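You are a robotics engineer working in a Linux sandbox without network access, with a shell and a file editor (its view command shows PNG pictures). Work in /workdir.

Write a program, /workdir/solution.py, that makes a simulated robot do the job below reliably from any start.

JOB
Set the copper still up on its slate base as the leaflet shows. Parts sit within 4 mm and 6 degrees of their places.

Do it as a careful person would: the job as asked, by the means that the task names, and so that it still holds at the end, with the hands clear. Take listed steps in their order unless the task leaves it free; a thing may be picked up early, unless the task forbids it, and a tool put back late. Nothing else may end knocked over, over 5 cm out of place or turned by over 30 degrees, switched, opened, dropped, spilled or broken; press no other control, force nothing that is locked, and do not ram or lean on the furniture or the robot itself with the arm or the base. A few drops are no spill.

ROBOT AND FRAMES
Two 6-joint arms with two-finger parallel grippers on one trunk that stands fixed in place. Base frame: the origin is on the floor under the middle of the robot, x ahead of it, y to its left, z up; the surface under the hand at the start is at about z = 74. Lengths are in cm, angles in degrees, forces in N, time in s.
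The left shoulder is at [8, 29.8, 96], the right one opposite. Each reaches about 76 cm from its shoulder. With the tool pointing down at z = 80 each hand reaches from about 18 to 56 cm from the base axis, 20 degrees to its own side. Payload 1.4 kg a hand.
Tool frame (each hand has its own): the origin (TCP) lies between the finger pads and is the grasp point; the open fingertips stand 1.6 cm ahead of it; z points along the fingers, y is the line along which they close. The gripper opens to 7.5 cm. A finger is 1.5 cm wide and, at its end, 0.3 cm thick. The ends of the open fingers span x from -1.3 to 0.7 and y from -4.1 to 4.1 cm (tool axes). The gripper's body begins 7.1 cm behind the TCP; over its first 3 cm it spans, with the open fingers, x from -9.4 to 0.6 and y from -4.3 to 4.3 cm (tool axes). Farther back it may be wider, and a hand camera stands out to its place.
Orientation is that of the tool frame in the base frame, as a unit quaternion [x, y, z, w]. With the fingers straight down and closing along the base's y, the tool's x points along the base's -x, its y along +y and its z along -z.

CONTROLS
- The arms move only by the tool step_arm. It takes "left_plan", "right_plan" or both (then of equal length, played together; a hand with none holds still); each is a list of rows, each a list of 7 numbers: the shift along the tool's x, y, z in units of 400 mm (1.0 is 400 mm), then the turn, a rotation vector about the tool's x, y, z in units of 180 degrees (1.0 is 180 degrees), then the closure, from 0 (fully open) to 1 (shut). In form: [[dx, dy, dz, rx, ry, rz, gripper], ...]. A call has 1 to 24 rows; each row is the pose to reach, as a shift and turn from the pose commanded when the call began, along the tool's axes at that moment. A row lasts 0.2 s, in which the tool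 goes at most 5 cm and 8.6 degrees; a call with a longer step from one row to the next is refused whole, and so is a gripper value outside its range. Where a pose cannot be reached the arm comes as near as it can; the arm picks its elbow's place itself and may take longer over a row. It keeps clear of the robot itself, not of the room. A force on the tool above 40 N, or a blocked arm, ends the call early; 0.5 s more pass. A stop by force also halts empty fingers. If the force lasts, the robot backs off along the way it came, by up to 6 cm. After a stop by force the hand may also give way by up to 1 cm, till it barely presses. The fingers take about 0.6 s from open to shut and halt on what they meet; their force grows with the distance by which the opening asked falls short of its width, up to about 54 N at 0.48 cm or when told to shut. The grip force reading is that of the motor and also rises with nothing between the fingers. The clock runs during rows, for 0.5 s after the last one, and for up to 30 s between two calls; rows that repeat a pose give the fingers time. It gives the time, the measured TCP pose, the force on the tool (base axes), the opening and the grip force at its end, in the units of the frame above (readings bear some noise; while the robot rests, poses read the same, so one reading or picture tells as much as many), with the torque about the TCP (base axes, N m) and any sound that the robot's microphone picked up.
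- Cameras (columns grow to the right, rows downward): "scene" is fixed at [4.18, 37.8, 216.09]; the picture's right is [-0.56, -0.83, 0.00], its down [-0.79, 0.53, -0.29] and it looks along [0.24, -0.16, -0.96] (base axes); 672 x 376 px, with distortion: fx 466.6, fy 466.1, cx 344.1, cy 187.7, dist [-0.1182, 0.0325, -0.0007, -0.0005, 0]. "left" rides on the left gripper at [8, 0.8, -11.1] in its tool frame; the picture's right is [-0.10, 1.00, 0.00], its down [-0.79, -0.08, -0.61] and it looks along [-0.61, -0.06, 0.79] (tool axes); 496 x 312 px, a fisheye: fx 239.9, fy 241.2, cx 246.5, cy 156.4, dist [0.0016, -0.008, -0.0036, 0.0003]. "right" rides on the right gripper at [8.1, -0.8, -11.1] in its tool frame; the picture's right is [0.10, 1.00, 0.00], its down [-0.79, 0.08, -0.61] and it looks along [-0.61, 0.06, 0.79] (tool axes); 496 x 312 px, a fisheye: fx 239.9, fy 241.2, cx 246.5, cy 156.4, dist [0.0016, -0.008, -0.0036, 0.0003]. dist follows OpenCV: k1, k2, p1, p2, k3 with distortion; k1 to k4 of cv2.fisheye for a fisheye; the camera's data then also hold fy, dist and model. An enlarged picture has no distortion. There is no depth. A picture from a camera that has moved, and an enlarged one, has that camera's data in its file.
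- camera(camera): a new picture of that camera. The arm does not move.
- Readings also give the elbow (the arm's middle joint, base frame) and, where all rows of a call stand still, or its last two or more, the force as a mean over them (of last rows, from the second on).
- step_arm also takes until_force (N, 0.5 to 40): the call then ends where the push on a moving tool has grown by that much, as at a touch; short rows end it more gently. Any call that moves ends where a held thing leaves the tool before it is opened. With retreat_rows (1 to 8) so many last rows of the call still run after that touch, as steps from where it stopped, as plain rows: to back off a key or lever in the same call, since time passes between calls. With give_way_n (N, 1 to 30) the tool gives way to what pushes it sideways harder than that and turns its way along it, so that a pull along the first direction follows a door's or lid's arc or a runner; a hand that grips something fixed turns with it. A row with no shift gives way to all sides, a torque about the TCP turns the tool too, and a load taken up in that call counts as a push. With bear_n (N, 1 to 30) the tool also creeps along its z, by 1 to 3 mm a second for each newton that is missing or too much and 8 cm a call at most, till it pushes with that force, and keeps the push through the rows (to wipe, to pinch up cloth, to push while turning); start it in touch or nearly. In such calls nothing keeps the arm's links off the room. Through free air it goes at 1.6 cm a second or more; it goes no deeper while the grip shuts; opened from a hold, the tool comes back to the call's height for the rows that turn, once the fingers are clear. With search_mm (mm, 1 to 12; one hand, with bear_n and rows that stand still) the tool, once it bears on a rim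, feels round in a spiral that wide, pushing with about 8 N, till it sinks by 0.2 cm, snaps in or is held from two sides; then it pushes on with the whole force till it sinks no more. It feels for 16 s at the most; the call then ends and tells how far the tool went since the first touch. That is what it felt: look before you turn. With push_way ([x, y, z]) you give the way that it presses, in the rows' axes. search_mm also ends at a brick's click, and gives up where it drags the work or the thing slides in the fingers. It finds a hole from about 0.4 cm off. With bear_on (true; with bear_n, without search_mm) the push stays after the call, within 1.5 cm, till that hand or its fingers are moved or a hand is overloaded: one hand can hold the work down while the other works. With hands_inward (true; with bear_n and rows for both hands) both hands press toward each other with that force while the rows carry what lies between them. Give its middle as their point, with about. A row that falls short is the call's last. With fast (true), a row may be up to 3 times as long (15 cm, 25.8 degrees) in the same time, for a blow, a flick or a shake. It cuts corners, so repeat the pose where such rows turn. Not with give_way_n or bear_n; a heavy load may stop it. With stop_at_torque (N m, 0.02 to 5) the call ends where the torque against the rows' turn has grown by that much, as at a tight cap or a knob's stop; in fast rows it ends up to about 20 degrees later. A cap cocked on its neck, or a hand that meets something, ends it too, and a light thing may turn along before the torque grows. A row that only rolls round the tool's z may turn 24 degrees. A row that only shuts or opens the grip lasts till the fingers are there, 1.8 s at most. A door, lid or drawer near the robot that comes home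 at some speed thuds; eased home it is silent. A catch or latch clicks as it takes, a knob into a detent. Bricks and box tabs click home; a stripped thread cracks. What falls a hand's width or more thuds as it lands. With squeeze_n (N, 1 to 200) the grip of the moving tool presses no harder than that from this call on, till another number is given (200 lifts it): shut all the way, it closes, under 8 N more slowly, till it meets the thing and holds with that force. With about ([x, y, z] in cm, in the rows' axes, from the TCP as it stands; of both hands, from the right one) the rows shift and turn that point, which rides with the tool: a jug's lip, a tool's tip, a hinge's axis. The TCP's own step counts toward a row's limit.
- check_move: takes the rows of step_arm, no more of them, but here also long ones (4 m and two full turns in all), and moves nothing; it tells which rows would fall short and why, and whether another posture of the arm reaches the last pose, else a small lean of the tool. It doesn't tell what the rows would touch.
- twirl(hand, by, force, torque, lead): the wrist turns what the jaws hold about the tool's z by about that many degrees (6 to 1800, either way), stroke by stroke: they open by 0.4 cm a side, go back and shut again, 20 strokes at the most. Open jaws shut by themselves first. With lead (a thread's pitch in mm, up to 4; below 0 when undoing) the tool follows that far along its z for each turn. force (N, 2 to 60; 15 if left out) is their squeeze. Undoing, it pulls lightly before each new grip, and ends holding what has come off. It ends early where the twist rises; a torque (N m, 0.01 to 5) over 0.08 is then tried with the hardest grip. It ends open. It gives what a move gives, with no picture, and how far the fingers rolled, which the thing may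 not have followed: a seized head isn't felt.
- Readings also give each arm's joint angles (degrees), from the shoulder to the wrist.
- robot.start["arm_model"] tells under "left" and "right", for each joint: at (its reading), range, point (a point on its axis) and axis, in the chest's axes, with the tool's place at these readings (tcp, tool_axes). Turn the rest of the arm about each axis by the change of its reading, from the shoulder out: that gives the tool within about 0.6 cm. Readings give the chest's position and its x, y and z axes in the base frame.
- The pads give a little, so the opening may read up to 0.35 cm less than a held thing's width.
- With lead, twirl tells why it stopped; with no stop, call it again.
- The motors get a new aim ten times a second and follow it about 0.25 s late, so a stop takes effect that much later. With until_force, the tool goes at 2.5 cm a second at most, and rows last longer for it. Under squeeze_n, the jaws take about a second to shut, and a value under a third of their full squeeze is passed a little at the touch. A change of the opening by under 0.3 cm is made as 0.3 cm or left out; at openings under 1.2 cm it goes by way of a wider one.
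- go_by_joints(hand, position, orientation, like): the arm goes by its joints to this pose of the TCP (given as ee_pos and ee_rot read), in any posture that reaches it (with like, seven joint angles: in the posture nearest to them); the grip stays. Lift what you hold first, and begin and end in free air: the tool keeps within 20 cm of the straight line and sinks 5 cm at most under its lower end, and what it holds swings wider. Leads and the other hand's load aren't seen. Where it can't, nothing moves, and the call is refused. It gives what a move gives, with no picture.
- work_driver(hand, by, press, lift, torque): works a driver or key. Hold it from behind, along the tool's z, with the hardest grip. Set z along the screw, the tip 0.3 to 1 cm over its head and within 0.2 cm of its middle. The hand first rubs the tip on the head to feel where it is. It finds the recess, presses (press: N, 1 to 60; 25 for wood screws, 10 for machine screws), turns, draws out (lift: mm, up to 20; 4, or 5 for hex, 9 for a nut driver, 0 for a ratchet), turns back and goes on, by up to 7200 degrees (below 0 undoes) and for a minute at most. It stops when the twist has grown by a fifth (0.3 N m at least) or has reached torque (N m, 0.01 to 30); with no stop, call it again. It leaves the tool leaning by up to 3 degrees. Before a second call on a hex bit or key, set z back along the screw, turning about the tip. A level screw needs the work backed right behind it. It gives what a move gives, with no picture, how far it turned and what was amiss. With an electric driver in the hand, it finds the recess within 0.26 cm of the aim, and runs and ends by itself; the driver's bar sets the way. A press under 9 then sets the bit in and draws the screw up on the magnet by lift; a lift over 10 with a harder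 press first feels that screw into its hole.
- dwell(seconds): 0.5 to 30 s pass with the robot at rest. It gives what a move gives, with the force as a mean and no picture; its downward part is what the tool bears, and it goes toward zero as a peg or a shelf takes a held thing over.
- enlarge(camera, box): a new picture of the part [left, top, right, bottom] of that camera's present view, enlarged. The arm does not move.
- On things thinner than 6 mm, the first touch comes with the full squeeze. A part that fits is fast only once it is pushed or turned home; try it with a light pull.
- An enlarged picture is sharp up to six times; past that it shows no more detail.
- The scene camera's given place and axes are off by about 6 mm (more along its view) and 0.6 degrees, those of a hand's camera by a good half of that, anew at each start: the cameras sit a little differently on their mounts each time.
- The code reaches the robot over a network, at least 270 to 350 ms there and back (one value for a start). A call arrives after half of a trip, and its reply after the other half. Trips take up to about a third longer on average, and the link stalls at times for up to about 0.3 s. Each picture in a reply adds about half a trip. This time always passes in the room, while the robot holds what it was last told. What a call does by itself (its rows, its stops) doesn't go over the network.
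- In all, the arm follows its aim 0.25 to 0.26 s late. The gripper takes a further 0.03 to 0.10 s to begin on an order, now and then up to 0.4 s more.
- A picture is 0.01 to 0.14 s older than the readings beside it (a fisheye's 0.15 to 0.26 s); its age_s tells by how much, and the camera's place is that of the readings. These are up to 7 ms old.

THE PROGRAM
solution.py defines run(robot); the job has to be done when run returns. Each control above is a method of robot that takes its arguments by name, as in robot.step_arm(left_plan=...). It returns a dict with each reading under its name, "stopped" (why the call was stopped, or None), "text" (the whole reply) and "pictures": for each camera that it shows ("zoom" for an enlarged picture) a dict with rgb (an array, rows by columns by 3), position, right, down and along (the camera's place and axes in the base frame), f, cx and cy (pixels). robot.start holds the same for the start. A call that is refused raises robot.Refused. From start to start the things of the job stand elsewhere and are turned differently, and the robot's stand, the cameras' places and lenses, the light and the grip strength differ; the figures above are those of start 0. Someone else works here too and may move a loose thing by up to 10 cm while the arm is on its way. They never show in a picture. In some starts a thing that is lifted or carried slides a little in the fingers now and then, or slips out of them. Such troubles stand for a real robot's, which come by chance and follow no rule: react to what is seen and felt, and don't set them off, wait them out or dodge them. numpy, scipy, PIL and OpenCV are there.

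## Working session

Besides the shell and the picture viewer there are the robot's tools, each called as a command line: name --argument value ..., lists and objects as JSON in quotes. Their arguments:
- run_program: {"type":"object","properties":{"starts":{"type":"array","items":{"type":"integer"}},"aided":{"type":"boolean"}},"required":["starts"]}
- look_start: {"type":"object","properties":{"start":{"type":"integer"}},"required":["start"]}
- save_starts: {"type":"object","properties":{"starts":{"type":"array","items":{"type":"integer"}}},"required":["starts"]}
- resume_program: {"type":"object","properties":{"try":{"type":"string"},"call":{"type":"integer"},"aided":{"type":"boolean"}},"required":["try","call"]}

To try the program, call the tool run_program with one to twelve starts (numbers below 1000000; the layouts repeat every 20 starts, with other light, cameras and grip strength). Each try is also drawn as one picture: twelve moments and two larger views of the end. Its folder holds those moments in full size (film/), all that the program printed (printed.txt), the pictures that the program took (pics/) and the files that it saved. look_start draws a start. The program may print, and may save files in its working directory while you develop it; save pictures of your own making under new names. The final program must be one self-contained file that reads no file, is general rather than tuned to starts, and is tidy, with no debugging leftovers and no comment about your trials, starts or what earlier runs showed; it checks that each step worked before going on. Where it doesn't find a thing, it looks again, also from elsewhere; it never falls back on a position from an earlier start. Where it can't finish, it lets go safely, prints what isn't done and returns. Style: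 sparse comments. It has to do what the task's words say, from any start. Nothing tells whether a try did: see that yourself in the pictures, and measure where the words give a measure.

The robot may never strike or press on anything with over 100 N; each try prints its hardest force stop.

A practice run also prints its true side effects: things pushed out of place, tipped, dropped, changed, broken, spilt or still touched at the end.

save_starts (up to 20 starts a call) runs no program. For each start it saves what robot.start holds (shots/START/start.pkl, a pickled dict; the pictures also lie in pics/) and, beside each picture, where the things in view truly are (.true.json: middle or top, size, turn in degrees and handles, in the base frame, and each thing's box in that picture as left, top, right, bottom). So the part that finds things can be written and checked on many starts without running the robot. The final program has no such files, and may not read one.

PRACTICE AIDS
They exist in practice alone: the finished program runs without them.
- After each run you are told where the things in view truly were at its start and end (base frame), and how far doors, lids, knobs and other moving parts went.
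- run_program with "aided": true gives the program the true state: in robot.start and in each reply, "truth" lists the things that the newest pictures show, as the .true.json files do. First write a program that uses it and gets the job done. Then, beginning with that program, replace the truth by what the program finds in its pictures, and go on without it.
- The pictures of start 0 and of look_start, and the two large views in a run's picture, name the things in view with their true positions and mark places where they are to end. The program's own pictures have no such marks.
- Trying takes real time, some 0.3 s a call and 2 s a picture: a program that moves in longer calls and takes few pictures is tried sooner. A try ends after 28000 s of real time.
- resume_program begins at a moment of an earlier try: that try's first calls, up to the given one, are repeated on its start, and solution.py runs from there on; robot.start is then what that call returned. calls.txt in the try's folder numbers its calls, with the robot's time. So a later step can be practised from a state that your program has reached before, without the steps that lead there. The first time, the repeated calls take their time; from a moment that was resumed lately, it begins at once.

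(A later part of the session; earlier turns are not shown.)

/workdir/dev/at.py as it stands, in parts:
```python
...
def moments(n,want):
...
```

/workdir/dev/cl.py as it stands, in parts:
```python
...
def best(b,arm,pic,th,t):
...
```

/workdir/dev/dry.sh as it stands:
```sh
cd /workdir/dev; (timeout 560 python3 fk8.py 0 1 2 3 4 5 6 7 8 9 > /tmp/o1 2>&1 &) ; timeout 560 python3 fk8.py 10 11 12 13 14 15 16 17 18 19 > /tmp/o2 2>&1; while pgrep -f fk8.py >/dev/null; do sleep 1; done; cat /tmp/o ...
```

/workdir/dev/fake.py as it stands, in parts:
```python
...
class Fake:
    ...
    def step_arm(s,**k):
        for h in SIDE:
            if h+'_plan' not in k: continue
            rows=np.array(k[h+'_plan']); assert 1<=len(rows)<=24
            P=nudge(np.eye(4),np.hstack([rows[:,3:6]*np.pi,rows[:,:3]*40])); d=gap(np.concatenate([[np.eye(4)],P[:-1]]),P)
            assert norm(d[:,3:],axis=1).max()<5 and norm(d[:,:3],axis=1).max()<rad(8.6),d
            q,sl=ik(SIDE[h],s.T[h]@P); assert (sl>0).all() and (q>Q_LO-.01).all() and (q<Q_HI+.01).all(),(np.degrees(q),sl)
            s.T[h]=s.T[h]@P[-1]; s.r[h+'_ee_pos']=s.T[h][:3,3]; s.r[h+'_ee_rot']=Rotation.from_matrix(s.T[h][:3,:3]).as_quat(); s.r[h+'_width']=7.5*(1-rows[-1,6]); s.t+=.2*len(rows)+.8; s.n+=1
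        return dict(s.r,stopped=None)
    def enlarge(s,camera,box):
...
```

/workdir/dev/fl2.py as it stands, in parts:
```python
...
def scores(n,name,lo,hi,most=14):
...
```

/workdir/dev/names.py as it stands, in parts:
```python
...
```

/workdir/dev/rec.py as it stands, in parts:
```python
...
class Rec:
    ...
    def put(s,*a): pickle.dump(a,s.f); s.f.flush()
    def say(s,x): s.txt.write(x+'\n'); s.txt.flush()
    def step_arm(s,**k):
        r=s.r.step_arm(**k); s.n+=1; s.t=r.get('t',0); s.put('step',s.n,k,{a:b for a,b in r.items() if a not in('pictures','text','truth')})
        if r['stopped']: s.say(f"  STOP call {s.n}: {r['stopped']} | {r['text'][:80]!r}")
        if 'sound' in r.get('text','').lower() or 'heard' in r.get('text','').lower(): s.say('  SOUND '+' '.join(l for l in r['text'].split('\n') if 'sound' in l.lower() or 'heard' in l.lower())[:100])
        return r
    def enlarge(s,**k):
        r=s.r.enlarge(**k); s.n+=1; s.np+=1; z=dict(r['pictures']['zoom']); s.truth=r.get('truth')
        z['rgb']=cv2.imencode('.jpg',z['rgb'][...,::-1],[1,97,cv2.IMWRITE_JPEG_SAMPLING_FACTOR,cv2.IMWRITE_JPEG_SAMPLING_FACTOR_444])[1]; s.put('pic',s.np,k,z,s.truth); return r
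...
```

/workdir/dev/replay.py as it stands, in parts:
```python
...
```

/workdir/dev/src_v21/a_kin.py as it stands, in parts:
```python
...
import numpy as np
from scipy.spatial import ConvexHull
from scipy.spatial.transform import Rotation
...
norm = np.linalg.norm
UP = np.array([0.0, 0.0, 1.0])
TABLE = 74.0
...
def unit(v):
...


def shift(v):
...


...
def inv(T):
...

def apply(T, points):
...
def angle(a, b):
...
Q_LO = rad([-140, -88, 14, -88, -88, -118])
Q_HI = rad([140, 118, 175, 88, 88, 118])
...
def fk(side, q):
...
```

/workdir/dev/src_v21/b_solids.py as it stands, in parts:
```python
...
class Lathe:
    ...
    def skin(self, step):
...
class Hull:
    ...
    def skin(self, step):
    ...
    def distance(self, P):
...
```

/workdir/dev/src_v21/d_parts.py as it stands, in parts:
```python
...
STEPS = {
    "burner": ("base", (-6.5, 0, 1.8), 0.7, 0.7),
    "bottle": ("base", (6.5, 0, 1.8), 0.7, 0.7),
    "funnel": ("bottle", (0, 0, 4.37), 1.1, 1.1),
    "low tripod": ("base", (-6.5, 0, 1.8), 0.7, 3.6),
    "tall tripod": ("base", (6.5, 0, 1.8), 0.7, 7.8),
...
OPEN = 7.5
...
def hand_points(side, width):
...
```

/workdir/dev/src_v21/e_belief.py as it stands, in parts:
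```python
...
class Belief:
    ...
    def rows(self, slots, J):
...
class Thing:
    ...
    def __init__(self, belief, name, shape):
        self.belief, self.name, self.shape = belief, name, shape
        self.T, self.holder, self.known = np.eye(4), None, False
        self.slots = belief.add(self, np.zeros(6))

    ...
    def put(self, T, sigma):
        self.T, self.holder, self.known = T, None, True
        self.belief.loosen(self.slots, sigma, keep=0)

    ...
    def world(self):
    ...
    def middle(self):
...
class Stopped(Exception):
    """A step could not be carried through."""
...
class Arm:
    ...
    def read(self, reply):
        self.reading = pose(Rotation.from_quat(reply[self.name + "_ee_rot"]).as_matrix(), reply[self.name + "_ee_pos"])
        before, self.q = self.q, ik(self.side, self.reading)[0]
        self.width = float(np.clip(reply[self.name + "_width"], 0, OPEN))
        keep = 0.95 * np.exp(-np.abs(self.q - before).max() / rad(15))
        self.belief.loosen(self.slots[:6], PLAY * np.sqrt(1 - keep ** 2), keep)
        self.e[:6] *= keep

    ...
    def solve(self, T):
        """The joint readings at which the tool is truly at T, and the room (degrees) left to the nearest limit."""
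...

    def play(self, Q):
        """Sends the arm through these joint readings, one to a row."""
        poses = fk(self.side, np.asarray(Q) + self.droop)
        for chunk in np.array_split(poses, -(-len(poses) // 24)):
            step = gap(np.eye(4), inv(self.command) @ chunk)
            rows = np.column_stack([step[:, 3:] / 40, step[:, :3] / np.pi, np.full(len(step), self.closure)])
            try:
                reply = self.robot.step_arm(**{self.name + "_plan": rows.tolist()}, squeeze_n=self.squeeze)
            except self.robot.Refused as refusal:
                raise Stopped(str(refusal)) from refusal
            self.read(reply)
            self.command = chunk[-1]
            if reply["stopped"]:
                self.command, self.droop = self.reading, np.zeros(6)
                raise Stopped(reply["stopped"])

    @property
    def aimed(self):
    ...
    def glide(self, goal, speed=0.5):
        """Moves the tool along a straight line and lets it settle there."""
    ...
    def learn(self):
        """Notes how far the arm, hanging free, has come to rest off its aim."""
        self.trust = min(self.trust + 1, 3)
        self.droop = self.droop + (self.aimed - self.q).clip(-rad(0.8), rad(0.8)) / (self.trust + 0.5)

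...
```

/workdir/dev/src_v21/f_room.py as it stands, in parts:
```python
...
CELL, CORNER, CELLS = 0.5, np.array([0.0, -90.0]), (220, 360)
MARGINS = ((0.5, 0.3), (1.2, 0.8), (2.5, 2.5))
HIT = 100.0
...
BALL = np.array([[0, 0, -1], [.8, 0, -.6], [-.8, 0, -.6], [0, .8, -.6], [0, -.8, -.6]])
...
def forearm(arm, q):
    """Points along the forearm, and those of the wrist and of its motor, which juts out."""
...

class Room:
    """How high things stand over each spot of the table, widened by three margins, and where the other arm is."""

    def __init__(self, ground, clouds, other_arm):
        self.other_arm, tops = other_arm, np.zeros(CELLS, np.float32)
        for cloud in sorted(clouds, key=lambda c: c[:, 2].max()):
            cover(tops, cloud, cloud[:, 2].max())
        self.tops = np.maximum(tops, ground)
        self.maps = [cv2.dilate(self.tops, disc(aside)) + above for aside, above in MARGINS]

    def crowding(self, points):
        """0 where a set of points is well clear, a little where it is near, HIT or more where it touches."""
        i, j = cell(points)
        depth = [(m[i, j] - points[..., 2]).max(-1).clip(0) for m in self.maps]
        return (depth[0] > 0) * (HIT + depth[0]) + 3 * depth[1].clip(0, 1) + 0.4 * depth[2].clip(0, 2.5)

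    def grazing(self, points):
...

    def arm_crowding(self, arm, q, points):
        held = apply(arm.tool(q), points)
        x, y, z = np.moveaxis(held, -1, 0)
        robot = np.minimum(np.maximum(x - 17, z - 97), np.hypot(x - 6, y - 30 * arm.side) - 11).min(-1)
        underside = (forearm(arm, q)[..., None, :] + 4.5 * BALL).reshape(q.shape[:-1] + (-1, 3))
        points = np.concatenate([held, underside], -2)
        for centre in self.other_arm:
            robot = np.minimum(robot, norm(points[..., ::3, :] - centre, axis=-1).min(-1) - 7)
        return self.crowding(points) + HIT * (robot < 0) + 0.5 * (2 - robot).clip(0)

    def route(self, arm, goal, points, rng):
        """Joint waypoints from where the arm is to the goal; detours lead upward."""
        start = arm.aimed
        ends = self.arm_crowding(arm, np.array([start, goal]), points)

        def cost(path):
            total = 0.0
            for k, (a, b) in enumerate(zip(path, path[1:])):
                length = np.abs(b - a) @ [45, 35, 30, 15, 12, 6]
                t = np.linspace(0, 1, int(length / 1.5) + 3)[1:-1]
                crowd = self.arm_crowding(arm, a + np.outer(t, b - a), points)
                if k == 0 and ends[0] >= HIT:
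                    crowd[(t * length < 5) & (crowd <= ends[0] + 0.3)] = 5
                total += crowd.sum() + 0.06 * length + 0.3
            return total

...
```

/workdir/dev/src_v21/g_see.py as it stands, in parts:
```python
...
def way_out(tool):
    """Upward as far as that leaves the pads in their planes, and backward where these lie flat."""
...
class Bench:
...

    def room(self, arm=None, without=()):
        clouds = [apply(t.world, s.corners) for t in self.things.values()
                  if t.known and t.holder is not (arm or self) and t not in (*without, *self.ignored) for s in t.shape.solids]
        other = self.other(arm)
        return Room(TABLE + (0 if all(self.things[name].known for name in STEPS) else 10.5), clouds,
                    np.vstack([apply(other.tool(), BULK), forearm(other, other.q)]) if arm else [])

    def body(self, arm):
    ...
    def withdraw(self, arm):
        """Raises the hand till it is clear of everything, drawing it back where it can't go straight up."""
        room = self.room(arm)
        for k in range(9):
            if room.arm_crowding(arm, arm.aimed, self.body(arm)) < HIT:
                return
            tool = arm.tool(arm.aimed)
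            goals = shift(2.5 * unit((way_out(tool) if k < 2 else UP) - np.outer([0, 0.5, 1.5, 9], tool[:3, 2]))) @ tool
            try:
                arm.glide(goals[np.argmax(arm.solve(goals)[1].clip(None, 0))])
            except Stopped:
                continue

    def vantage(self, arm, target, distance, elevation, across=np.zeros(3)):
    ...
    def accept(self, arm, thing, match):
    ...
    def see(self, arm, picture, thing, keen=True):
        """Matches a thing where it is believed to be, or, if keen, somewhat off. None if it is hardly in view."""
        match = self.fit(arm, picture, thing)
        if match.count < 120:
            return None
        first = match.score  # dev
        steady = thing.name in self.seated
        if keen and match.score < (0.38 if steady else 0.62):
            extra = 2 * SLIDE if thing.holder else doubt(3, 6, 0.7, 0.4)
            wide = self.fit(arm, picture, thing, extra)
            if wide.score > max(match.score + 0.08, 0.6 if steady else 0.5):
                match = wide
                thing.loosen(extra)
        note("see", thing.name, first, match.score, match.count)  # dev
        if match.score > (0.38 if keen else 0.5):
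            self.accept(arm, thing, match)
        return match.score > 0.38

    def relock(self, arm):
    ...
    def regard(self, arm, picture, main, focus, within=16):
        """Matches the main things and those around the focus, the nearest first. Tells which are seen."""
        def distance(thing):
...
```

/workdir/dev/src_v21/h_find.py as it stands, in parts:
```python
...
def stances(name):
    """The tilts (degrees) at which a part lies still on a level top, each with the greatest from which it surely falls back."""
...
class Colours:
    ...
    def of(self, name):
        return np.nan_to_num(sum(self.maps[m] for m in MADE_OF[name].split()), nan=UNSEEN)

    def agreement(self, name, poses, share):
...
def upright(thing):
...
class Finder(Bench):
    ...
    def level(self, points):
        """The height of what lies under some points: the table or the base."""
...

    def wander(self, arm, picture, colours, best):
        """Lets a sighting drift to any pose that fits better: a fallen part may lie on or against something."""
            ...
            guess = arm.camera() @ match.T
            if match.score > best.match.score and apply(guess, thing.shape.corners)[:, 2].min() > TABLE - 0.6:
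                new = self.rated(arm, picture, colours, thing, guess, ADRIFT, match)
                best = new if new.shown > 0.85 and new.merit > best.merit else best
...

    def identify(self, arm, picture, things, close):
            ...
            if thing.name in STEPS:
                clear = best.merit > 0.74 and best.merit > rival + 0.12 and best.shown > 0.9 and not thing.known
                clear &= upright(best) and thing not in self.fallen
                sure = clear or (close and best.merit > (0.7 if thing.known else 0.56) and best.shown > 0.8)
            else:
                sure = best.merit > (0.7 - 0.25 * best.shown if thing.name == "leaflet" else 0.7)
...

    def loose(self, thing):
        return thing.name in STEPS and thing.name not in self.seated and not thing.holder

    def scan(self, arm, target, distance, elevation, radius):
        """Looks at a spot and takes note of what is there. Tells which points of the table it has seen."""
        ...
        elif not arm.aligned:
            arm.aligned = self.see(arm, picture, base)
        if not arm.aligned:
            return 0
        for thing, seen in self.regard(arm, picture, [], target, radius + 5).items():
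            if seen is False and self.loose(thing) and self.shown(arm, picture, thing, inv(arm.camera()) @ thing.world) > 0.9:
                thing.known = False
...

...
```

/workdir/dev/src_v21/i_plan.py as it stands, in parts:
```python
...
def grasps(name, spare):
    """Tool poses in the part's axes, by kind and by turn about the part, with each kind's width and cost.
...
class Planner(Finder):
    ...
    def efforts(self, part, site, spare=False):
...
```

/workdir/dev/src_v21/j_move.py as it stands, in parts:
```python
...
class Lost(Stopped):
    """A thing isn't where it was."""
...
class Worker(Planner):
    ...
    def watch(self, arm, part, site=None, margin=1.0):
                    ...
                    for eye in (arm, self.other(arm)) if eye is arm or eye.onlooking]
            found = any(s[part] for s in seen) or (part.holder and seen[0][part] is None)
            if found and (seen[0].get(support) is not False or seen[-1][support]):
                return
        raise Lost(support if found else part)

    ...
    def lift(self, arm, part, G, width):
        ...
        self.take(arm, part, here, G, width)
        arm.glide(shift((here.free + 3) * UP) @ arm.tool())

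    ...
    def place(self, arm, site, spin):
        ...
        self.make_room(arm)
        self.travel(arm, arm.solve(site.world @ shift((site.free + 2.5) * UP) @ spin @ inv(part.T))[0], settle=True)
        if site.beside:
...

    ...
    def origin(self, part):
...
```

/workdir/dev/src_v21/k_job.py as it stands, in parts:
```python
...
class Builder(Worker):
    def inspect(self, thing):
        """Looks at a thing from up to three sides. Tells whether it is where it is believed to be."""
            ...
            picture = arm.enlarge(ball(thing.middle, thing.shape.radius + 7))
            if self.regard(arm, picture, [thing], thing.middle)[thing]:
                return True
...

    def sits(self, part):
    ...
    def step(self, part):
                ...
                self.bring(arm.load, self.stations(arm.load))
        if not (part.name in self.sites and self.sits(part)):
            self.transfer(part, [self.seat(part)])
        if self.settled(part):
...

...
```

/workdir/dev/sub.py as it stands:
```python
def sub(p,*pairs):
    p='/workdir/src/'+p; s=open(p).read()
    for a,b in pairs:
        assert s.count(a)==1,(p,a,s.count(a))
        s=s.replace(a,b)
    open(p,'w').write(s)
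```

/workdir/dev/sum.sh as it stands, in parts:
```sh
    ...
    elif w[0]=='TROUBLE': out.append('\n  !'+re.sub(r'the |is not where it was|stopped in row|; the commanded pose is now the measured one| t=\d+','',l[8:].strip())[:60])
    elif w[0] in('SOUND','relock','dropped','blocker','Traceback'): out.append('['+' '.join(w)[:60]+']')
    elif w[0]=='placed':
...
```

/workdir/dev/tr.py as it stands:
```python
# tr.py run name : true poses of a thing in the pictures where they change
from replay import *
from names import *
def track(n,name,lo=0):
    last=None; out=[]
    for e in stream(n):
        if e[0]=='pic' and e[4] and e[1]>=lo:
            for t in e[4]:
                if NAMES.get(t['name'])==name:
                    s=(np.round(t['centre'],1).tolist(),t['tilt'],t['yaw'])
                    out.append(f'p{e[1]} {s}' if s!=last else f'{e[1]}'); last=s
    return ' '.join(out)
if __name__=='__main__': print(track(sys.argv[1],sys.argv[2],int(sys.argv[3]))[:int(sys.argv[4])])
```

```bash
cd /workdir/dev; python3 - <<'E'
from sub import sub
sub('e_belief.py',
('''        self.T, self.holder, self.known = np.eye(4), None, False
''','''        self.T, self.holder, self.known, self.doubted = np.eye(4), None, False, False
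'''),
('''        self.T, self.holder, self.known = T, None, True
''','''        self.T, self.holder, self.known, self.doubted = T, None, True, False
'''),
('''        self.width = float(np.clip(reply[self.name + "_width"], 0, OPEN))
''','''        self.width, self.posture = float(np.clip(reply[self.name + "_width"], 0, OPEN)), reply[self.name + "_joint angles"]
'''),
('''    def play(self, Q):
        """Sends the arm through these joint readings, one to a row."""
        poses = fk(self.side, np.asarray(Q) + self.droop)
''','''    def over(self, tool, height):
        """The pose at this height over another, or as near to that as the arm reaches."""
        tools = shift(np.outer(height - np.arange(0, 2.1, 0.5), UP)) @ tool
        return tools[np.argmax(self.solve(tools)[1].clip(None, 1))]

    def order(self, control, goal, **arguments):
        try:
            reply = control(**arguments)
        except self.robot.Refused as refusal:
            raise Stopped(str(refusal)) from refusal
        self.read(reply)
        self.command = goal
        if reply["stopped"]:
            self.command, self.droop = self.reading, np.zeros(6)
            raise Stopped(reply["stopped"])
        return reply

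    def restate(self, T):
        """Sets the pose from which the robot counts the next rows."""
        self.order(self.robot.go_by_joints, T, hand=self.name, position=T[:3, 3].tolist(),
                   orientation=Rotation.from_matrix(T[:3, :3]).as_quat().tolist(), like=list(self.posture))

    def play(self, Q):
        """Sends the arm through these joint readings, one to a row."""
        poses = fk(self.side, (np.asarray(Q) + self.droop).clip(Q_LO, Q_HI))
'''),
('''            try:
                reply = self.robot.step_arm(**{self.name + "_plan": rows.tolist()}, squeeze_n=self.squeeze)
            except self.robot.Refused as refusal:
                raise Stopped(str(refusal)) from refusal
            self.read(reply)
            self.command = chunk[-1]
            if reply["stopped"]:
                self.command, self.droop = self.reading, np.zeros(6)
                raise Stopped(reply["stopped"])
''','''            reply = self.order(self.robot.step_arm, chunk[-1], **{self.name + "_plan": rows.tolist()}, squeeze_n=self.squeeze)
            if "out of reach" in reply["text"]:
                try:
                    self.restate(self.command)
                except Stopped:
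                    self.restate(self.reading)
'''),
('''        self.trust = min(self.trust + 1, 3)
''','''        if norm((fk(self.side, self.aimed) - self.reading)[:3, 3]) > 3.2:
            self.command, self.droop = self.command, np.zeros(6)
            raise Stopped("the hand is held up")
        self.trust = min(self.trust + 1, 3)
'''.replace('            self.command, self.droop = self.command, np.zeros(6)\n','')),
)
sub('f_room.py',
('MARGINS = ((0.5, 0.3), (1.2, 0.8), (2.5, 2.5))','MARGINS = ((0.5, 0.3), (1.2, 0.8), (2.5, 2.5), (2.5, 5))'),
('widened by three margins','widened by several margins'),
('''    def crowding(self, points):
        """0 where a set of points is well clear, a little where it is near, HIT or more where it touches."""
''','''    def crowding(self, points, sagging=False):
        """0 where a set of points is well clear, a little where it is near, HIT or more where it touches."""
'''),
('0.4 * depth[2].clip(0, 2.5)\n','0.4 * (depth[2].clip(0, 2.5) + sagging * depth[3].clip(0, 2.5))\n'),
('def arm_crowding(self, arm, q, points):','def arm_crowding(self, arm, q, points, sagging=False):'),
('return self.crowding(points) + HIT * (robot < 0)','return self.crowding(points, sagging) + HIT * (robot < 0)'),
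('ends = self.arm_crowding(arm, np.array([start, goal]), points)','ends = self.arm_crowding(arm, np.array([start, goal]), points, True)'),
('crowd = self.arm_crowding(arm, a + np.outer(t, b - a), points)','crowd = self.arm_crowding(arm, a + np.outer(t, b - a), points, True)'),
)
sub('g_see.py',
('''BULK = ''','''SEEN, GONE = 0.38, 0.15
BULK = '''),
('''    def room(self, arm=None''','''    def loose(self, thing):
        return thing.name in STEPS and thing.name not in self.seated and not thing.holder

    def room(self, arm=None'''),
('''        room = self.room(arm)
        for k in range(9):
            if room.arm_crowding(arm, arm.aimed, self.body(arm)) < HIT:
                return
            tool = arm.tool(arm.aimed)
            goals = shift(2.5 * unit((way_out(tool) if k < 2 else UP) - np.outer([0, 0.5, 1.5, 9], tool[:3, 2]))) @ tool
            try:
                arm.glide(goals[np.argmax(arm.solve(goals)[1].clip(None, 0))])
            except Stopped:
                continue
''','''        room, points = self.room(arm), self.body(arm)
        for k in range(9):
            tool, crowding = arm.tool(arm.aimed), room.arm_crowding(arm, arm.aimed, points)
            goals = shift(2.5 * unit((way_out(tool) if k < 2 else UP) - np.outer([0, 0.5, 1.5, 9], tool[:3, 2]))) @ tool
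            goals = goals[room.apart(arm, arm.solve(goals)[0], points) > min(room.apart(arm, arm.aimed, points), 0) - 0.1]
            if crowding < HIT or not len(goals):
                return
            with suppress(Stopped):
                arm.glide(goals[np.argmax(arm.solve(goals)[1].clip(None, 0))])
'''),
('''or, if keen, somewhat off. None if it is hardly in view."""''','''or, if keen, somewhat off. Gives the score, nan if it is hardly in view."""'''),
('''            return None
        first''','''            return np.nan
        first'''),
('(0.38 if steady else 0.62)','(SEEN if steady else 0.62)'),
('''        if match.score > (0.38 if keen else 0.5):
            self.accept(arm, thing, match)
        return match.score > 0.38
''','''        if match.score > (SEEN if keen else 0.5):
            self.accept(arm, thing, match)
        thing.doubted = match.score < (SEEN if thing.doubted else GONE)
        return match.score
'''),
('the nearest first. Tells which are seen."""','the nearest first. Gives their scores."""'),
)
sub('f_room.py',
('''    def arm_crowding(self, arm, q, points, sagging=False):
        held = apply(arm.tool(q), points)
        x, y, z = np.moveaxis(held, -1, 0)
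        robot = np.minimum(np.maximum(x - 17, z - 97), np.hypot(x - 6, y - 30 * arm.side) - 11).min(-1)
        underside = (forearm(arm, q)[..., None, :] + 4.5 * BALL).reshape(q.shape[:-1] + (-1, 3))
        points = np.concatenate([held, underside], -2)
        for centre in self.other_arm:
            robot = np.minimum(robot, norm(points[..., ::3, :] - centre, axis=-1).min(-1) - 7)
        return self.crowding(points, sagging) + HIT * (robot < 0) + 0.5 * (2 - robot).clip(0)
''','''    def apart(self, points):
        """How far a set of points is from the other arm."""
        least = np.full(points.shape[:-2], np.inf)
        for centre in self.other_arm:
            least = np.minimum(least, norm(points[..., ::3, :] - centre, axis=-1).min(-1) - 7)
        return least

    def arm_crowding(self, arm, q, points, sagging=False):
        cloud = limb(arm, q, points)
        x, y, z = np.moveaxis(cloud[..., :len(points), :], -1, 0)
        trunk = np.minimum(np.maximum(x - 17, z - 97), np.hypot(x - 6, y - 30 * arm.side) - 11).min(-1)
        robot = np.minimum(trunk, self.apart(cloud))
        return self.crowding(cloud, sagging) + HIT * (robot < 0) + 0.5 * (2 - robot).clip(0)
'''),
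('''class Room:''','''def limb(arm, q, points):
    """Some points that go with the tool, followed by the underside of the forearm."""
    underside = (forearm(arm, q)[..., None, :] + 4.5 * BALL).reshape(q.shape[:-1] + (-1, 3))
    return np.concatenate([apply(arm.tool(q), points), underside], -2)


class Room:'''))
sub('g_see.py',
('''            goals = goals[room.apart(arm, arm.solve(goals)[0], points) > min(room.apart(arm, arm.aimed, points), 0) - 0.1]
            if crowding < HIT or not len(goals):
''','''            apart = room.apart(limb(arm, np.vstack([arm.aimed, arm.solve(goals)[0]]), points))
            goals = goals[apart[1:] > min(apart[0], 0)]
            if room.arm_crowding(arm, arm.aimed, points) < HIT or not len(goals):
'''),
('tool, crowding = arm.tool(arm.aimed), room.arm_crowding(arm, arm.aimed, points)','tool = arm.tool(arm.aimed)'))
sub('h_find.py',
('''    def loose(self, thing):
        return thing.name in STEPS and thing.name not in self.seated and not thing.holder

''',''),
('arm.aligned = self.see(arm, picture, base)','arm.aligned = self.see(arm, picture, base) > SEEN'),
('''        for thing, seen in self.regard(arm, picture, [], target, radius + 5).items():
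            if seen is False and''','''        for thing, score in self.regard(arm, picture, [], target, radius + 5).items():
            if score < GONE and'''),
('''                clear = best.merit > 0.74 and best.merit > rival + 0.12 and best.shown > 0.9 and not thing.known
                clear &= upright(best) and thing not in self.fallen
                sure = clear or (close and best.merit > (0.7 if thing.known else 0.56) and best.shown > 0.8)
''','''                merit = best.merit - 1.5 * max(0.88 - best.shown, 0)
                clear = merit > max(0.74, rival + 0.12) and upright(best) and not thing.known and thing not in self.fallen
                sure = clear or (close and merit > (0.7 if thing.known else 0.56))
'''),
('''            if match.score > best.match.score and apply(guess, thing.shape.corners)[:, 2].min() > TABLE - 0.6:
''','''            if match.score > best.match.score and self.borne(thing, guess):
'''),
('''    def wander(self''','''    def borne(self, thing, T):
        """Whether a part could lie at this pose: on the table at a tilt that it keeps, or else against something."""
        cloud, tilt = apply(T, thing.shape.corners), angle(T[:3, 2], UP)
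        lowest = cloud[:, 2].min() - TABLE
        if lowest < 0.8 and any(abs(tilt - min(still, 360 - still)) < 12 for still in stances(thing.name)):
            return lowest > -0.6
        return lowest > -0.6 and any(
            s.distance(apply(inv(t.world), cloud)).min() < 1 for t in self.things.values()
            if t.known and t is not thing and norm(t.middle - cloud[0]) < 30 for s in t.shape.solids)

    def wander(self'''),
)
sub('j_move.py',
('''            found = any(s[part] for s in seen) or (part.holder and seen[0][part] is None)
            if found and (seen[0].get(support) is not False or seen[-1][support]):
                return
''','''            found = any(s[part] > SEEN for s in seen) or (part.holder and np.isnan(seen[0][part]))
            if found and not (support and support.doubted and seen[0][support] < GONE):
                return
'''),
('arm.glide(shift((here.free + 3) * UP) @ arm.tool())','arm.glide(arm.over(arm.tool(), here.free + 4.5))'),
('arm.solve(site.world @ shift((site.free + 2.5) * UP) @ spin @ inv(part.T))[0]','arm.solve(arm.over(site.world @ spin @ inv(part.T), site.free + 4.5))[0]'),
)
sub('k_job.py',
('if self.regard(arm, picture, [thing], thing.middle)[thing]:','if self.regard(arm, picture, [thing], thing.middle)[thing] > SEEN:'),
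('''        if not (part.name in self.sites and self.sits(part)):
''','''        for thing in self.things.values():
            if thing.doubted and self.loose(thing) and not part.holder and not self.inspect(thing):
                raise Lost(thing)
        if not (part.name in self.sites and self.sits(part)):
'''),
)
E
grep -n "def distance" -B3 -A8 ../src/b_solids.py; sed -n 1,200p ../src/b_solids.py
```

```text
94-        k, t = spread(norm(self.b - self.a, axis=1), step)
95-        return np.vstack([self.corners, self.a[k] + t[:, None] * (self.b - self.a)[k]])
96-
97:    def distance(self, P):
98-        return (self.planes[:, :3].astype(np.float32) @ P.T + self.planes[:, 3:].astype(np.float32)).max(0)
99-
100-
101-class Tube:
102-    """A round tube along a polyline."""
103-
104-    def __init__(self, points, radius):
105-        p = np.array(points, float).reshape(-1, 3)
from a_kin import *  # dev


# ---------------------------------------------------------------- solids
# outline() lists points on the edges seen from an eye, each as place, tangent and outward direction.
# hits() tells which of the rays from P to P + D pass through the solid. skin() lists points on it.

def spread(lengths, step):
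    """Even samples along several stretches: the index of each sample's stretch, and its fraction of it."""
    n = (np.asarray(lengths) / step + 0.6).astype(int)
    k = np.repeat(np.arange(len(n)), n)
    return k, (np.arange(len(k)) - (np.cumsum(n) - n)[k] + 0.5) / n[k]


class Lathe:
    """Turned about z; the closed profile of radii and heights runs anticlockwise."""

    def __init__(self, *profile, at=(0, 0, 0)):
        self.at = np.array(at, float)
        self.p = np.reshape(profile, (-1, 2)).astype(float)
        self.d = np.roll(self.p, -1, 0) - self.p
        self.n = unit(self.d[:, ::-1] * [1, -1])
        self.n[np.abs(self.n[:, 0]) < 1e-4, 0] = 1e-4
        self.c = (self.n * self.p).sum(1)
        a = np.arange(16)[:, None] * np.pi / 8
        r, z = self.p.T
        self.corners = np.stack([r * np.cos(a), r * np.sin(a), z + 0 * a], -1).reshape(-1, 3) + self.at

    def outline(self, eye, step):
        eye = eye - self.at
        rho = max(np.hypot(*eye[:2]), 1e-6)
        k, t = spread(2 * np.pi * self.p[:, 0], step)
        a, p, m, n = 2 * np.pi * t, self.p[k], self.n[k - 1], self.n[k]
        sight = np.column_stack([rho * np.cos(a), eye[2] + 0 * a]) - p
        front = 1 * ((m * sight).sum(1) > 0) + ((n * sight).sum(1) > 0)
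        keep = np.where(front == 1, m[:, 0] * n[:, 1] > m[:, 1] * n[:, 0], (front == 2) & ((m * n).sum(1) < np.where(n[:, 0] < 0, 0.8, 0.755)))
        circles = np.column_stack([a, p, 0 * p, unit(m + n), 1 + 0 * a])[keep]
        cos = (self.c - self.n[:, 1] * eye[2]) / (self.n[:, 0] * rho)
        k, t = spread(norm(self.d, axis=1) * (np.abs(cos) < 1) * (self.n[:, 0] > 0), step)
        sides = np.column_stack([np.arccos(cos[k].clip(-1, 1)), self.p[k] + t[:, None] * self.d[k], unit(self.d[k]), self.n[k], 0 * t])
        a, r, z, tr, tz, nr, nz, level = np.vstack([circles, sides, sides * ([-1] + 7 * [1])]).T
        a = a + np.arctan2(eye[1], eye[0])
        c, s = np.cos(a), np.sin(a)
        return np.column_stack([np.column_stack([r * c, r * s, z]) + self.at,
                                tr * c - level * s, tr * s + level * c, tz, nr * c, nr * s, nz])

    def hits(self, P, D):
        P = P - self.at
        nr, nz = self.n[:, :1], self.n[:, 1:]
        e, g = self.c[:, None] - nz * P[:, 2], nz * D[:, 2]
        pp, pd, dd = (P[:, :2] ** 2).sum(1), (P[:, :2] * D[:, :2]).sum(1), (D[:, :2] ** 2).sum(1)
        A, B, C = nr ** 2 * dd - g * g + 1e-14, nr ** 2 * pd + e * g, nr ** 2 * pp - e * e
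        disc = B * B - A * C
        t = (-B + np.sqrt(np.maximum(disc, 0)) * np.array([1, -1])[:, None, None]) / A
        r = np.sqrt(np.maximum(pp + t * (2 * pd + t * dd), 0)) - self.p[:, :1]
        z = P[:, 2] + t * D[:, 2] - self.p[:, 1:]
        s = r * self.d[:, :1] + z * self.d[:, 1:]
        ok = (disc > 0) & (t > 0) & (t < 1) & (s >= 0) & (s <= (self.d ** 2).sum(1)[:, None])
        return (ok & (np.abs(r * nr + z * nz) < 0.01)).any((0, 1))

    def skin(self, step):
        k, t = spread(norm(self.d, axis=1), step)
        p = np.vstack([self.p, self.p[k] + t[:, None] * self.d[k]])
        k, t = spread(2 * np.pi * p[:, 0], step)
        return np.column_stack([p[k, 0] * np.cos(2 * np.pi * t), p[k, 0] * np.sin(2 * np.pi * t), p[k, 1]]) + self.at


class Hull:
    """The convex solid around some corners."""

    def __init__(self, corners):
        self.corners = np.array(corners, float)
        hull = ConvexHull(self.corners)
        normals = hull.equations[:, :3]
        self.planes = np.unique(hull.equations.round(6), axis=0)
        self.a, self.b, self.m, self.n = np.swapaxes(
            [(*self.corners[np.delete(hull.simplices[i], k)], normals[i], normals[j])
             for i, near in enumerate(hull.neighbors) for k, j in enumerate(near)
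             if i < j and normals[i] @ normals[j] < 0.999], 0, 1)

    def outline(self, eye, step):
        front = 1 * ((self.m * (eye - self.a)).sum(1) > 0) + ((self.n * (eye - self.a)).sum(1) > 0)
        keep = (front == 1) | ((front == 2) & ((self.m * self.n).sum(1) < 0.5))
        d = self.b - self.a
        k, t = spread(norm(d, axis=1) * keep, step)
        return np.hstack([self.a[k] + t[:, None] * d[k], unit(d)[k], unit(self.m + self.n)[k]])

    def hits(self, P, D):
        rate = D @ self.planes[:, :3].T + 1e-12
        t = -(P @ self.planes[:, :3].T + self.planes[:, 3]) / rate
        return np.where(rate < 0, t, 0).max(1).clip(0) < np.where(rate > 0, t, 1).min(1).clip(None, 1)

    def skin(self, step):
        k, t = spread(norm(self.b - self.a, axis=1), step)
        return np.vstack([self.corners, self.a[k] + t[:, None] * (self.b - self.a)[k]])

    def distance(self, P):
        return (self.planes[:, :3].astype(np.float32) @ P.T + self.planes[:, 3:].astype(np.float32)).max(0)


class Tube:
    """A round tube along a polyline."""

    def __init__(self, points, radius):
        p = np.array(points, float).reshape(-1, 3)
        self.a, self.d, self.r = p[:-1], np.diff(p, axis=0), radius
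        self.s = np.r_[0, np.cumsum(norm(self.d, axis=1))]
        self.corners = (p[:, None] + radius * np.vstack([np.eye(3), -np.eye(3)])).reshape(-1, 3)

    def outline(self, eye, step):
        s = spread(self.s[-1:], step)[1] * self.s[-1]
        k = np.searchsorted(self.s, s) - 1
        T = unit(self.d[k])
        P = self.a[k] + T * (s - self.s[k])[:, None]
        out = unit(np.cross(T, eye - P))
        return np.vstack([np.hstack([P + self.r * o, T, o]) for o in (out, -out)])

    def hits(self, P, D):
        dd, aa, ad = (D * D).sum(1)[:, None], (self.d ** 2).sum(1), D @ self.d.T
        wd = (P * D).sum(1)[:, None] - D @ self.a.T
        wa = P @ self.d.T - (self.a * self.d).sum(1)
        ww = (P * P).sum(1)[:, None] - 2 * P @ self.a.T + (self.a ** 2).sum(1)
        s = ((wa * dd - wd * ad) / (aa * dd - ad * ad + 1e-9)).clip(0, 1)
        t = ((s * ad - wd) / dd).clip(0, 1)
        return (ww + t * t * dd + s * s * aa + 2 * (t * wd - s * wa - s * t * ad) < self.r ** 2).any(1)

    def skin(self, step):
        return np.vstack([self.outline(np.array(eye), step)[:, :3] for eye in ([0, 0, 99], [0, 99, 0], [0, 99, 99], [0, -99, 99])])


def box(x, y, z, yaw=0.0):
    return Hull(apply(turn(2, rad(yaw)), [[a, b, c] for a in x for b in y for c in z]))


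def thinned(points, step):
    return points[np.unique((points / step).round(), axis=0, return_index=True)[1]]


class Shape:
    """Some solids that move as one."""

    def __init__(self, *solids):
        self.solids = solids
        self.corners = np.vstack([s.corners for s in solids])
        self.low, self.high = self.corners.min(0), self.corners.max(0)
        self.middle = (self.low + self.high) / 2
        self.radius = norm(self.corners - self.middle, axis=1).max()

    @cached_property
    def skin(self):
        return thinned(np.vstack([s.skin(0.4) for s in self.solids]), 0.4)

    def hides(self, points, eye):
        points = points + 0.1 * unit(eye - points)
        D = eye - points
        t = (((self.middle - points) * D).sum(1) / (D * D).sum(1)).clip(0, 1)
        hidden = norm(points + t[:, None] * D - self.middle, axis=1) < self.radius
        if hidden.any():
            hidden[hidden] = np.any([s.hits(points[hidden], D[hidden]) for s in self.solids], 0)
        return hidden

    def outline(self, eye, step):
        rows = np.vstack([s.outline(eye, step) for s in self.solids])
        return rows[~self.hides(rows[:, :3] + 0.03 * rows[:, 6:], eye)]
```

```bash
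cd /workdir/dev; python3 - <<'E'
from sub import sub
sub('a_kin.py',('from scipy.spatial import ConvexHull','from scipy.spatial import ConvexHull, cKDTree'))
sub('h_find.py',
('''        """Whether a part could lie at this pose: on the table at a tilt that it keeps, or else against something."""
        cloud, tilt = apply(T, thing.shape.corners), angle(T[:3, 2], UP)
        lowest = cloud[:, 2].min() - TABLE
        if lowest < 0.8 and any(abs(tilt - min(still, 360 - still)) < 12 for still in stances(thing.name)):
            return lowest > -0.6
        return lowest > -0.6 and any(
            s.distance(apply(inv(t.world), cloud)).min() < 1 for t in self.things.values()
            if t.known and t is not thing and norm(t.middle - cloud[0]) < 30 for s in t.shape.solids)
''','''        """Whether a part could lie at this pose: flat at a tilt that it keeps, or else against something."""
        cloud, tilt = apply(T, thing.shape.skin), angle(T[:3, 2], UP)
        lowest = cloud[:, 2].min()
        if lowest < self.level(cloud).max() + 0.8 and any(abs(tilt - min(still, 360 - still)) < 12 for still in stances(thing.name)):
            return lowest > TABLE - 0.6
        others = np.vstack([apply(t.world, t.shape.skin[::2]) for t in self.things.values() if t.known and t is not thing])
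        return lowest > TABLE - 0.6 and cKDTree(cloud).query(others, distance_upper_bound=1)[0].min() < 1
'''))
s=open('rec.py').read()
s=s.replace('''        if 'sound' in r.get''','''        if 'out of reach' in r.get('text',''): s.say(f'  REACH call {s.n}')
        if 'sound' in r.get''').replace('''    def enlarge(s''','''    def go_by_joints(s,**k):
        try: r=s.r.go_by_joints(**k)
        except s.Refused as x: s.n+=1; s.say(f'  GOTO refused {x}'[:200]); raise
        s.n+=1; s.t=r.get('t',0); s.put('goto',s.n,k,{a:b for a,b in r.items() if a not in('pictures','text','truth')}); s.say(f"  GOTO call {s.n} {r['stopped']}"); return r
    def enlarge(s''')
open('rec.py','w').write(s)
s=open('fake.py').read().replace("return dict(s.r,stopped=None)","return dict(s.r,stopped=None,text='')"); open('fake.py','w').write(s)
s=open('sum.sh').read().replace("('SOUND','relock'","('SOUND','REACH','GOTO','relock'"); open('sum.sh','w').write(s)
E
cat fk8.py | head -60; cat reg.py | head -40
```

```text
# dry run with perception patched to the truth
from fake import *
import time,os
def dry(k):
    r=Fake(k); TR=truth_poses(r.start['truth']); out=[]
    if k%20==11:
        TR['coil']=shift([46.5,-10.2,76.34])@turn(2,rad(8))@turn(1,rad(90)); TR['block']=shift([40.9,-15.5,74])@turn(2,rad(-82))
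    HOOK[:]=[lambda k,*a: out.append(f'{k} '+' '.join(x if isinstance(x,str) else f'{x:.1f}' for x in a if isinstance(x,(str,float)))) if k in('slack','blocker','trouble','pull') else None]
    def identify(s,arm,pic,things,close):
        s.colours(arm,pic)
        for t in things:
            if not t.known and t.name=='thermometer' and norm(t.T[:3,3])>0: TR[t.name]=shift([*t.T[:2,3],74])@spin_of(s.arms[1].tool()@FLIP)@shift([0,0,0])@resting(t.name,46)[int(os.environ.get('H',0))]
            if not t.known and t.name in TR and s.shown(arm,pic,t,inv(arm.camera())@TR[t.name])>.8: t.put(TR[t.name],doubt(.1,.5,.03,.02))
    Finder.identify=identify; Bench.see=lambda s,a,p,t,keen=True:True; Bench.gauge=lambda s,a:True
    g=Arm.grip
    def grip(s,w,squeeze=25.):
        g(s,w,squeeze)
        if w==0: s.width=cur[0]-.1
    tk=Worker.take; cur=[0]
    def take(s,arm,part,site,G,w): cur[0]=w; out.append(part.name[:5]+arm.name[0].upper()); tk(s,arm,part,site,G,w)
    Arm.grip=grip; Worker.take=take
    lo=Worker.look_on
    def look_on(s,arm,site): lo(s,arm,site); o=s.other(arm); out.append(f'[{int(o.onlooking)} {angle(site.world[:3,3]-o.camera()[:3,3],site.world[:3,0]):.0f} {norm(site.world[:3,3]-o.camera()[:3,3]):.0f}]')
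    Worker.look_on=look_on; t=time.time()
    try: run(r)
    finally: Arm.grip=g; Worker.take=tk; Worker.look_on=lo; print(k,set(SHAPES)-set(TR),f'{time.time()-t:.0f}s',r.n,r.np,f'{r.t:.0f}',' '.join(out),flush=True)
for k in sys.argv[1:]: dry(int(k))
# reg.py srcdir out : true and false sightings in the first pictures of logged runs
import sys,os,pickle
src=sys.argv[1]; sys.path.insert(0,src); import k_job
from at import *
out=[]
for n in '20.61 20.62 20.63 20.64 20.69 20.70 20.73 20.74 20.78 20.79 18.45 18.56'.split():
    for k,b,arm,pic,tru in moments(n,range(4,13)):
        for name in ('funnel','thermometer','low tripod','basket','steam plate','pipe','dome'):
            th=b.things[name]; was=th.known; th.known=False
            col=b.colours(arm,pic); c=np.array(tru[name]['centre']) if name in tru else np.zeros(3)
            vis=name in tru and pic.shows(apply(inv(arm.camera()),ball(c,2)),b.blockers(arm),5).mean()>.9
            ss=[s for tilt in b.tilts(b.things[name]) for s in b.sightings(arm,pic,col,th,tilt)]
            g=[s for s in ss if norm((s.middle-c)[:2])<4.5]; f=[s for s in ss if s not in g]
            bg=max(g,key=lambda s:s.merit,default=None); bf=max(f,key=lambda s:s.merit,default=None)
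            what=bf and min(tru,key=lambda t:norm((np.array(tru[t]['centre'])-bf.middle)[:2])) if tru else None
            out.append((n,k,name,vis,bg.merit if bg else 0,bg and not upright(bg),bf.merit if bf else 0,what,bf and what and norm((np.array(tru[what]['centre'])-bf.middle)[:2]))); th.known=was
pickle.dump(out,open(sys.argv[2],'wb'))
```

```bash
cd /workdir/dev; python3 - <<'E'
from sub import sub
sub('j_move.py',('seen[0][support] < GONE','seen[0].get(support, 1) < GONE'))
E
./sum.sh 21.82 21.83 21.87 21.88; grep -n "TROUBLE\|sighted column\|plan column\|PICK column" ../runs/021_start82/log.txt | tail -40 | cut -c1-120
```

```text
== 21.82
t=87 burneR35 bottlR35 
  !induced c78 [dropped bottle] bottlR35 funneR35 low tL35 tall R35 potL35 [SOUND heard: thud] 
  !induced c227 [dropped pot] potL35 buckeR35 steamL35 coilR50 columL35 [SOUND heard: thud] 
  !induced c371 [dropped column] 
  !column  c406 
  !column  c508 
  !column  c523 
  !column  c535
== 21.83
t=123 burneL55 bottlR35 funneR35 
  !induced c115 [dropped funnel] funneR65 low tR40 tall R35 [SOUND heard: thud] 
  !induced c199 [dropped tall tripod]
== 21.87
t=124 burneL35 bottlL35 
  !induced c90 [dropped bottle] bottlL120 >st bottlL60 funneR35 
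  !funnel  c170 funneR70 low tL35 tall R40 potL35 buckeR50 steamL35 coilR50 columL35 baskeL35 domeL35 pipeL57 
  !induced c506 [dropped pipe] 
  !pipe  c516 
  !pipe  c524
== 21.88
t=76 baseR45 burneR35 bottlR60 funneR55 low tL40 
  !low tripod  c149 low tL45 
  ! 10 (left hand): held thing left tool c170 
  !induced c172 [dropped low tripod] low tL50 tall R65 potR40 buckeR60 steamL45 coilR70 columL50 baskeL55 [SOUND heard: thud] 
  !induced c472 [dropped basket] baskeL55 domeL55 
  !induced c533 [dropped dome] domeL90 pipeL63 
  !induced c588 [dropped pipe] pipeL89 >st pipeL87 thermL55 
  !induced c689 [dropped thermometer]
221:TROUBLE induced t=492 c227
325:     plan column 0.12
326:PICK column left tilt 35 t=762 c357 cpu 58
335:TROUBLE induced t=794 c371
338:     sighted column 89 0.53 0.00 0.53 0 61.10 -7.60 76.47
341:     sighted column 91 0.73 0.00 0.59 0 61.66 -7.49 76.56
346:     sighted column 87 0.50 0.00 0.39 0 61.71 -8.06 77.22
360:     sighted column 89 0.89 0.00 0.80 0 61.00 -6.94 76.75
365:     sighted column 87 0.83 0.00 0.60 0 61.22 -7.03 77.03
368:     sighted column 90 1.04 0.00 1.00 1 60.95 -6.97 76.68
371:     plan column inf
372:     plan column inf
373:TROUBLE the column is not where it was t=888 c406
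375:     sighted column 180 0.52 0.00 0.20 0 61.13 -7.10 76.86
378:     sighted column 82 0.92 0.00 0.39 0 61.19 -7.06 77.17
391:     sighted column 83 0.59 0.00 0.46 0 61.01 -7.11 77.28
396:     sighted column 95 0.50 0.00 1.00 0 21.90 -45.24 76.10
403:     sighted column 93 0.78 0.00 0.70 0 61.13 -6.76 76.34
410:     sighted column 89 0.79 0.00 0.56 0 60.62 -7.15 77.06
421:     sighted column 85 0.49 0.00 1.00 0 20.33 30.25 77.29
446:     sighted column 96 0.60 0.00 0.56 0 52.37 -59.50 76.79
453:     sighted column 87 0.71 0.00 0.70 0 61.09 -7.16 76.79
462:     sighted column 89 0.92 0.00 0.91 0 60.93 -6.89 76.78
465:     sighted column 90 0.95 0.00 1.00 1 60.90 -6.89 76.71
468:     plan column inf
469:     plan column inf
470:TROUBLE the column is not where it was t=1195 c508
472:     sighted column 90 0.89 0.00 0.67 0 61.41 -7.22 76.78
475:     sighted column 90 0.84 0.00 0.91 1 60.76 -6.89 76.76
480:     plan column inf
481:     plan column inf
482:TROUBLE the column is not where it was t=1268 c523
484:     sighted column 90 0.93 0.00 0.90 0 60.82 -6.72 76.88
487:     sighted column 90 0.94 0.00 1.00 1 60.94 -6.95 76.67
490:     plan column inf
491:     plan column inf
492:TROUBLE the column is not where it was t=1331 c535
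494:     sighted column 90 0.93 0.00 0.90 0 60.87 -6.78 76.85
499:     sighted column 87 0.81 0.00 0.49 0 61.35 -7.21 76.90
502:     sighted column 90 1.02 0.00 1.00 1 60.94 -6.98 76.65
```

```bash
cd /workdir/dev; bash dry.sh
```

```text
0coilL  pipeR [1 150 42] thermR
1coilR  pipeL [1 134 33] thermL
2coilR  pipeL [1 100 32] thermR
3coilR  pipeR [1 102 33] thermR
4coilL  pipeL [1 81 32] thermR thermL
5coilR  pipeL [1 141 33] thermL
6baseR pull 1.5 pull -0.0  low tL low tR tall R potL potR buckeR steamL steamR coilR  pipeR [1 126 36] thermL thermR
7coilR  pipeL [1 101 32] thermR
8baseR pull 7.5 pull -0.0   coilR  pipeL [1 82 34] thermL
9coilR  pipeL [1 107 32] thermR
10coilR  pipeR [1 115 32] thermR thermL
11coilR  pipeL [1 76 32] thermL
12burneL bottlL blocker bucket buckeR funneR  coilL  pipeL [1 105 32] thermL
13coilR  pipeL [1 63 34] thermR
14steamR coilR  pipeL pipeR [1 117 32] thermR
15baseL pull 3.0 pull -0.0   coilR  pipeL [1 84 32] thermL
16coilR  pipeR [1 80 35] thermR thermL
17coilL  pipeL [1 31 32] thermR thermR
18coilL  pipeR [1 107 32] thermL
19coilR  pipeL [1 118 34] thermR thermL
```

```bash
cd /workdir/dev; cat > pp.py <<'E'
# pp.py run pic thing : why no grasp
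from at import *
n,k,name=sys.argv[1],int(sys.argv[2]),sys.argv[3]
for k,b,arm,pic,tru in moments(n,[k]):
    th=b.things[name]; order=list(STEPS); b.seated=set(order[:order.index(name)])
    for m,t in b.things.items():
        if t.known and norm(t.middle-th.middle)<22: print(m,t.middle.round(1),t.world[:3,2].round(2))
    for spare in (False,True):
        G,w,_=grasps(name,spare); E=b.efforts(th,b.origin(th),spare); print('spare',spare,G.shape,[np.isfinite(e).sum() for e in E])
        for a in b.arms:
            T=(th.world@G).reshape(-1,4,4); q,room=a.solve(T); ok=room>3
            low=apply(T,hand_points(a.side,7.5))[...,2].min(1)>TABLE
            print(' ',a.name,'reach',ok.sum(),'and above table',(ok&low).sum())
E
python3 pp.py 21.82 $(grep -B1 -A1 -n "sighted column 90 1.04" ../runs/021_start82/log.txt | grep -o "p[0-9]* " | tail -1 | tr -d 'p ') column
```

```text
base [51.3 -6.9 75.3] [0. 0. 1.]
burner [51.5 -0.3 77.5] [-0.01  0.    1.  ]
bottle [ 51.  -13.3  78.5] [-0.    0.01  1.  ]
funnel [ 51.  -13.3  81.8] [0. 0. 1.]
low tripod [51.5 -0.5 78.4] [0. 0. 1.]
tall tripod [ 51.1 -13.3  80.7] [ 0. -0.  1.]
pot [51.5 -0.5 83.7] [ 0. -0.  1.]
bucket [ 51.1 -13.4  88.4] [0.01 0.   1.  ]
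steam plate [51.6 -0.4 87. ] [0. 0. 1.]
coil [ 51.1 -13.4  88.9] [ 0. -0.  1.]
column [60.9 -7.  76.7] [ 0.86 -0.5   0.  ]
thermometer [ 56.  -25.9  75.3] [ 0.01 -0.    1.  ]
spare False (37, 36, 4, 4) [np.int64(0), np.int64(0)]
  left reach 0 and above table 0
  right reach 86 and above table 11
spare True (216, 36, 4, 4) [np.int64(0), np.int64(0)]
  left reach 1018 and above table 68
  right reach 1066 and above table 95
```

View /workdir/runs/021_start82/film/11_1431s.png

```text
The path /workdir/runs/021_start82/film/11_1431s.png does not exist. Please provide a valid path.
```

```bash
cd /workdir/dev; awk '/TROUBLE induced.*c506/,0' ../runs/021_start87/log.txt | grep -v "^   p[0-9]* c[0-9]*$" | head -48 | cut -c1-130; python3 tr.py 21.87 pipe 205 600
```

```text
TROUBLE induced t=1096 c506
     dropped pipe
   p194 c512 rest:81 low tr:53 pot:80 tall t:42 bottle:45 bucket:91 block:81 base:83
     sighted pipe 99 0.74 0.00 0.76 0 46.24 4.32 74.22
   p195 c514 low tr:58 burner:72 pot:66 tall t:51 rest:85 bottle:47 base:73
     sighted pipe 127~ 0.83 0.00 1.00 1 45.55 4.65 76.11
   p196 c516 pipe:63 low tr:55 burner:70 pot:67 rest:80 tall t:58 bottle:64 column:62 funnel:64 bucket:64 coil:94 base:85
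     plan pipe inf
     plan pipe inf
TROUBLE the pipe is not where it was t=1124 c516
   p197 c520 low tr:55 rest:88 pot:70 tall t:46 column:72 bucket:75 coil:41 dome:86 base:82
     sighted pipe 101 0.75 0.00 0.77 0 46.41 4.60 74.10
     sighted thermometer 0 0.55 0.00 0.44 0 49.36 10.01 77.17
   p198 c522 low tr:59 burner:70 pot:65 tall t:51 rest:86 base:72
     sighted pipe 126~ 0.84 0.00 1.00 1 45.58 4.60 76.08
   p199 c524 pipe:67 low tr:53 burner:77 pot:69 rest:78 tall t:54 bottle:60 column:62 funnel:64 bucket:96 base:83
     plan pipe inf
     plan pipe inf
TROUBLE the pipe is not where it was t=1158 c524
   p200 c528 low tr:43 rest:66 pot:72 column:67 dome:73 block:72 base:85
     sighted pipe 106 0.69 0.00 0.81 0 46.12 3.33 73.83
   p201 c530 low tr:58 burner:65 tall t:56 pot:71 rest:96 base:78
   p202 c532 tall t:59 bucket:63 coil:58 low tr:57 pot:76 thermo:55 column:72 dome:67 base:87
     sighted pipe 106 0.61 0.00 0.73 0 46.48 3.47 73.92
   p203 c534 rest:68 low tr:49 pot:75 column:66 base:82
     sighted pipe 92 0.58 0.00 0.84 0 46.49 3.32 74.88
   p204 c536 low tr:58 burner:74 pot:71 tall t:36 bottle:63 rest:92 funnel:78 base:67
   p205 c538 rest:86 block:91 tall t:42 bottle:47 low tr:53 funnel:80 base:75
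     sighted pipe 28~ 0.57 0.00 0.99 0 66.65 62.50 84.25
     sighted pipe 28~ 0.68 0.00 0.96 0 28.27 61.64 85.85
     sighted pipe 52~ 0.51 0.00 1.00 1 42.12 65.39 79.92
   p210 c548 low tr:42 pot:62 column:57 dome:57 bucket:70 base:86
   p211 c550 rest:74 low tr:50 pot:77 tall t:60 bucket:79 block:87 base:87
     sighted pipe 80 0.56 0.00 0.13 0 28.46 -16.11 75.58
   p212 c553 block:89 rest:88
   p213 c555 block:84
   p214 c557 block:86
     sighted pipe 0 0.68 0.00 0.73 0 37.67 -55.10 78.03
     sighted pipe 28~ 0.76 0.00 0.87 1 33.20 -58.04 79.22
   p216 c562 pipe:4
   p217 c564 pipe:8
   p218 c566 pipe:9
   p220 c570 block:80
   p221 c572 thermo:62
     sighted pipe 57~ 0.73 0.00 1.00 0 62.50 -50.84 79.31
     sighted pipe 28~ 0.68 0.00 0.93 1 58.12 -52.73 79.42
   p223 c576 pipe:3
   p224 c578 pipe:34
p205 ([45.4, 3.8, 76.2], 128, -82.0) 206 207 208 209 210 211 212 213 214 215 216 217 218 219 220 221 222 223 224 225 226 227 228 229 230 231 232 233 234 235 236 237 238 239 240 241 242 243 244 245
```

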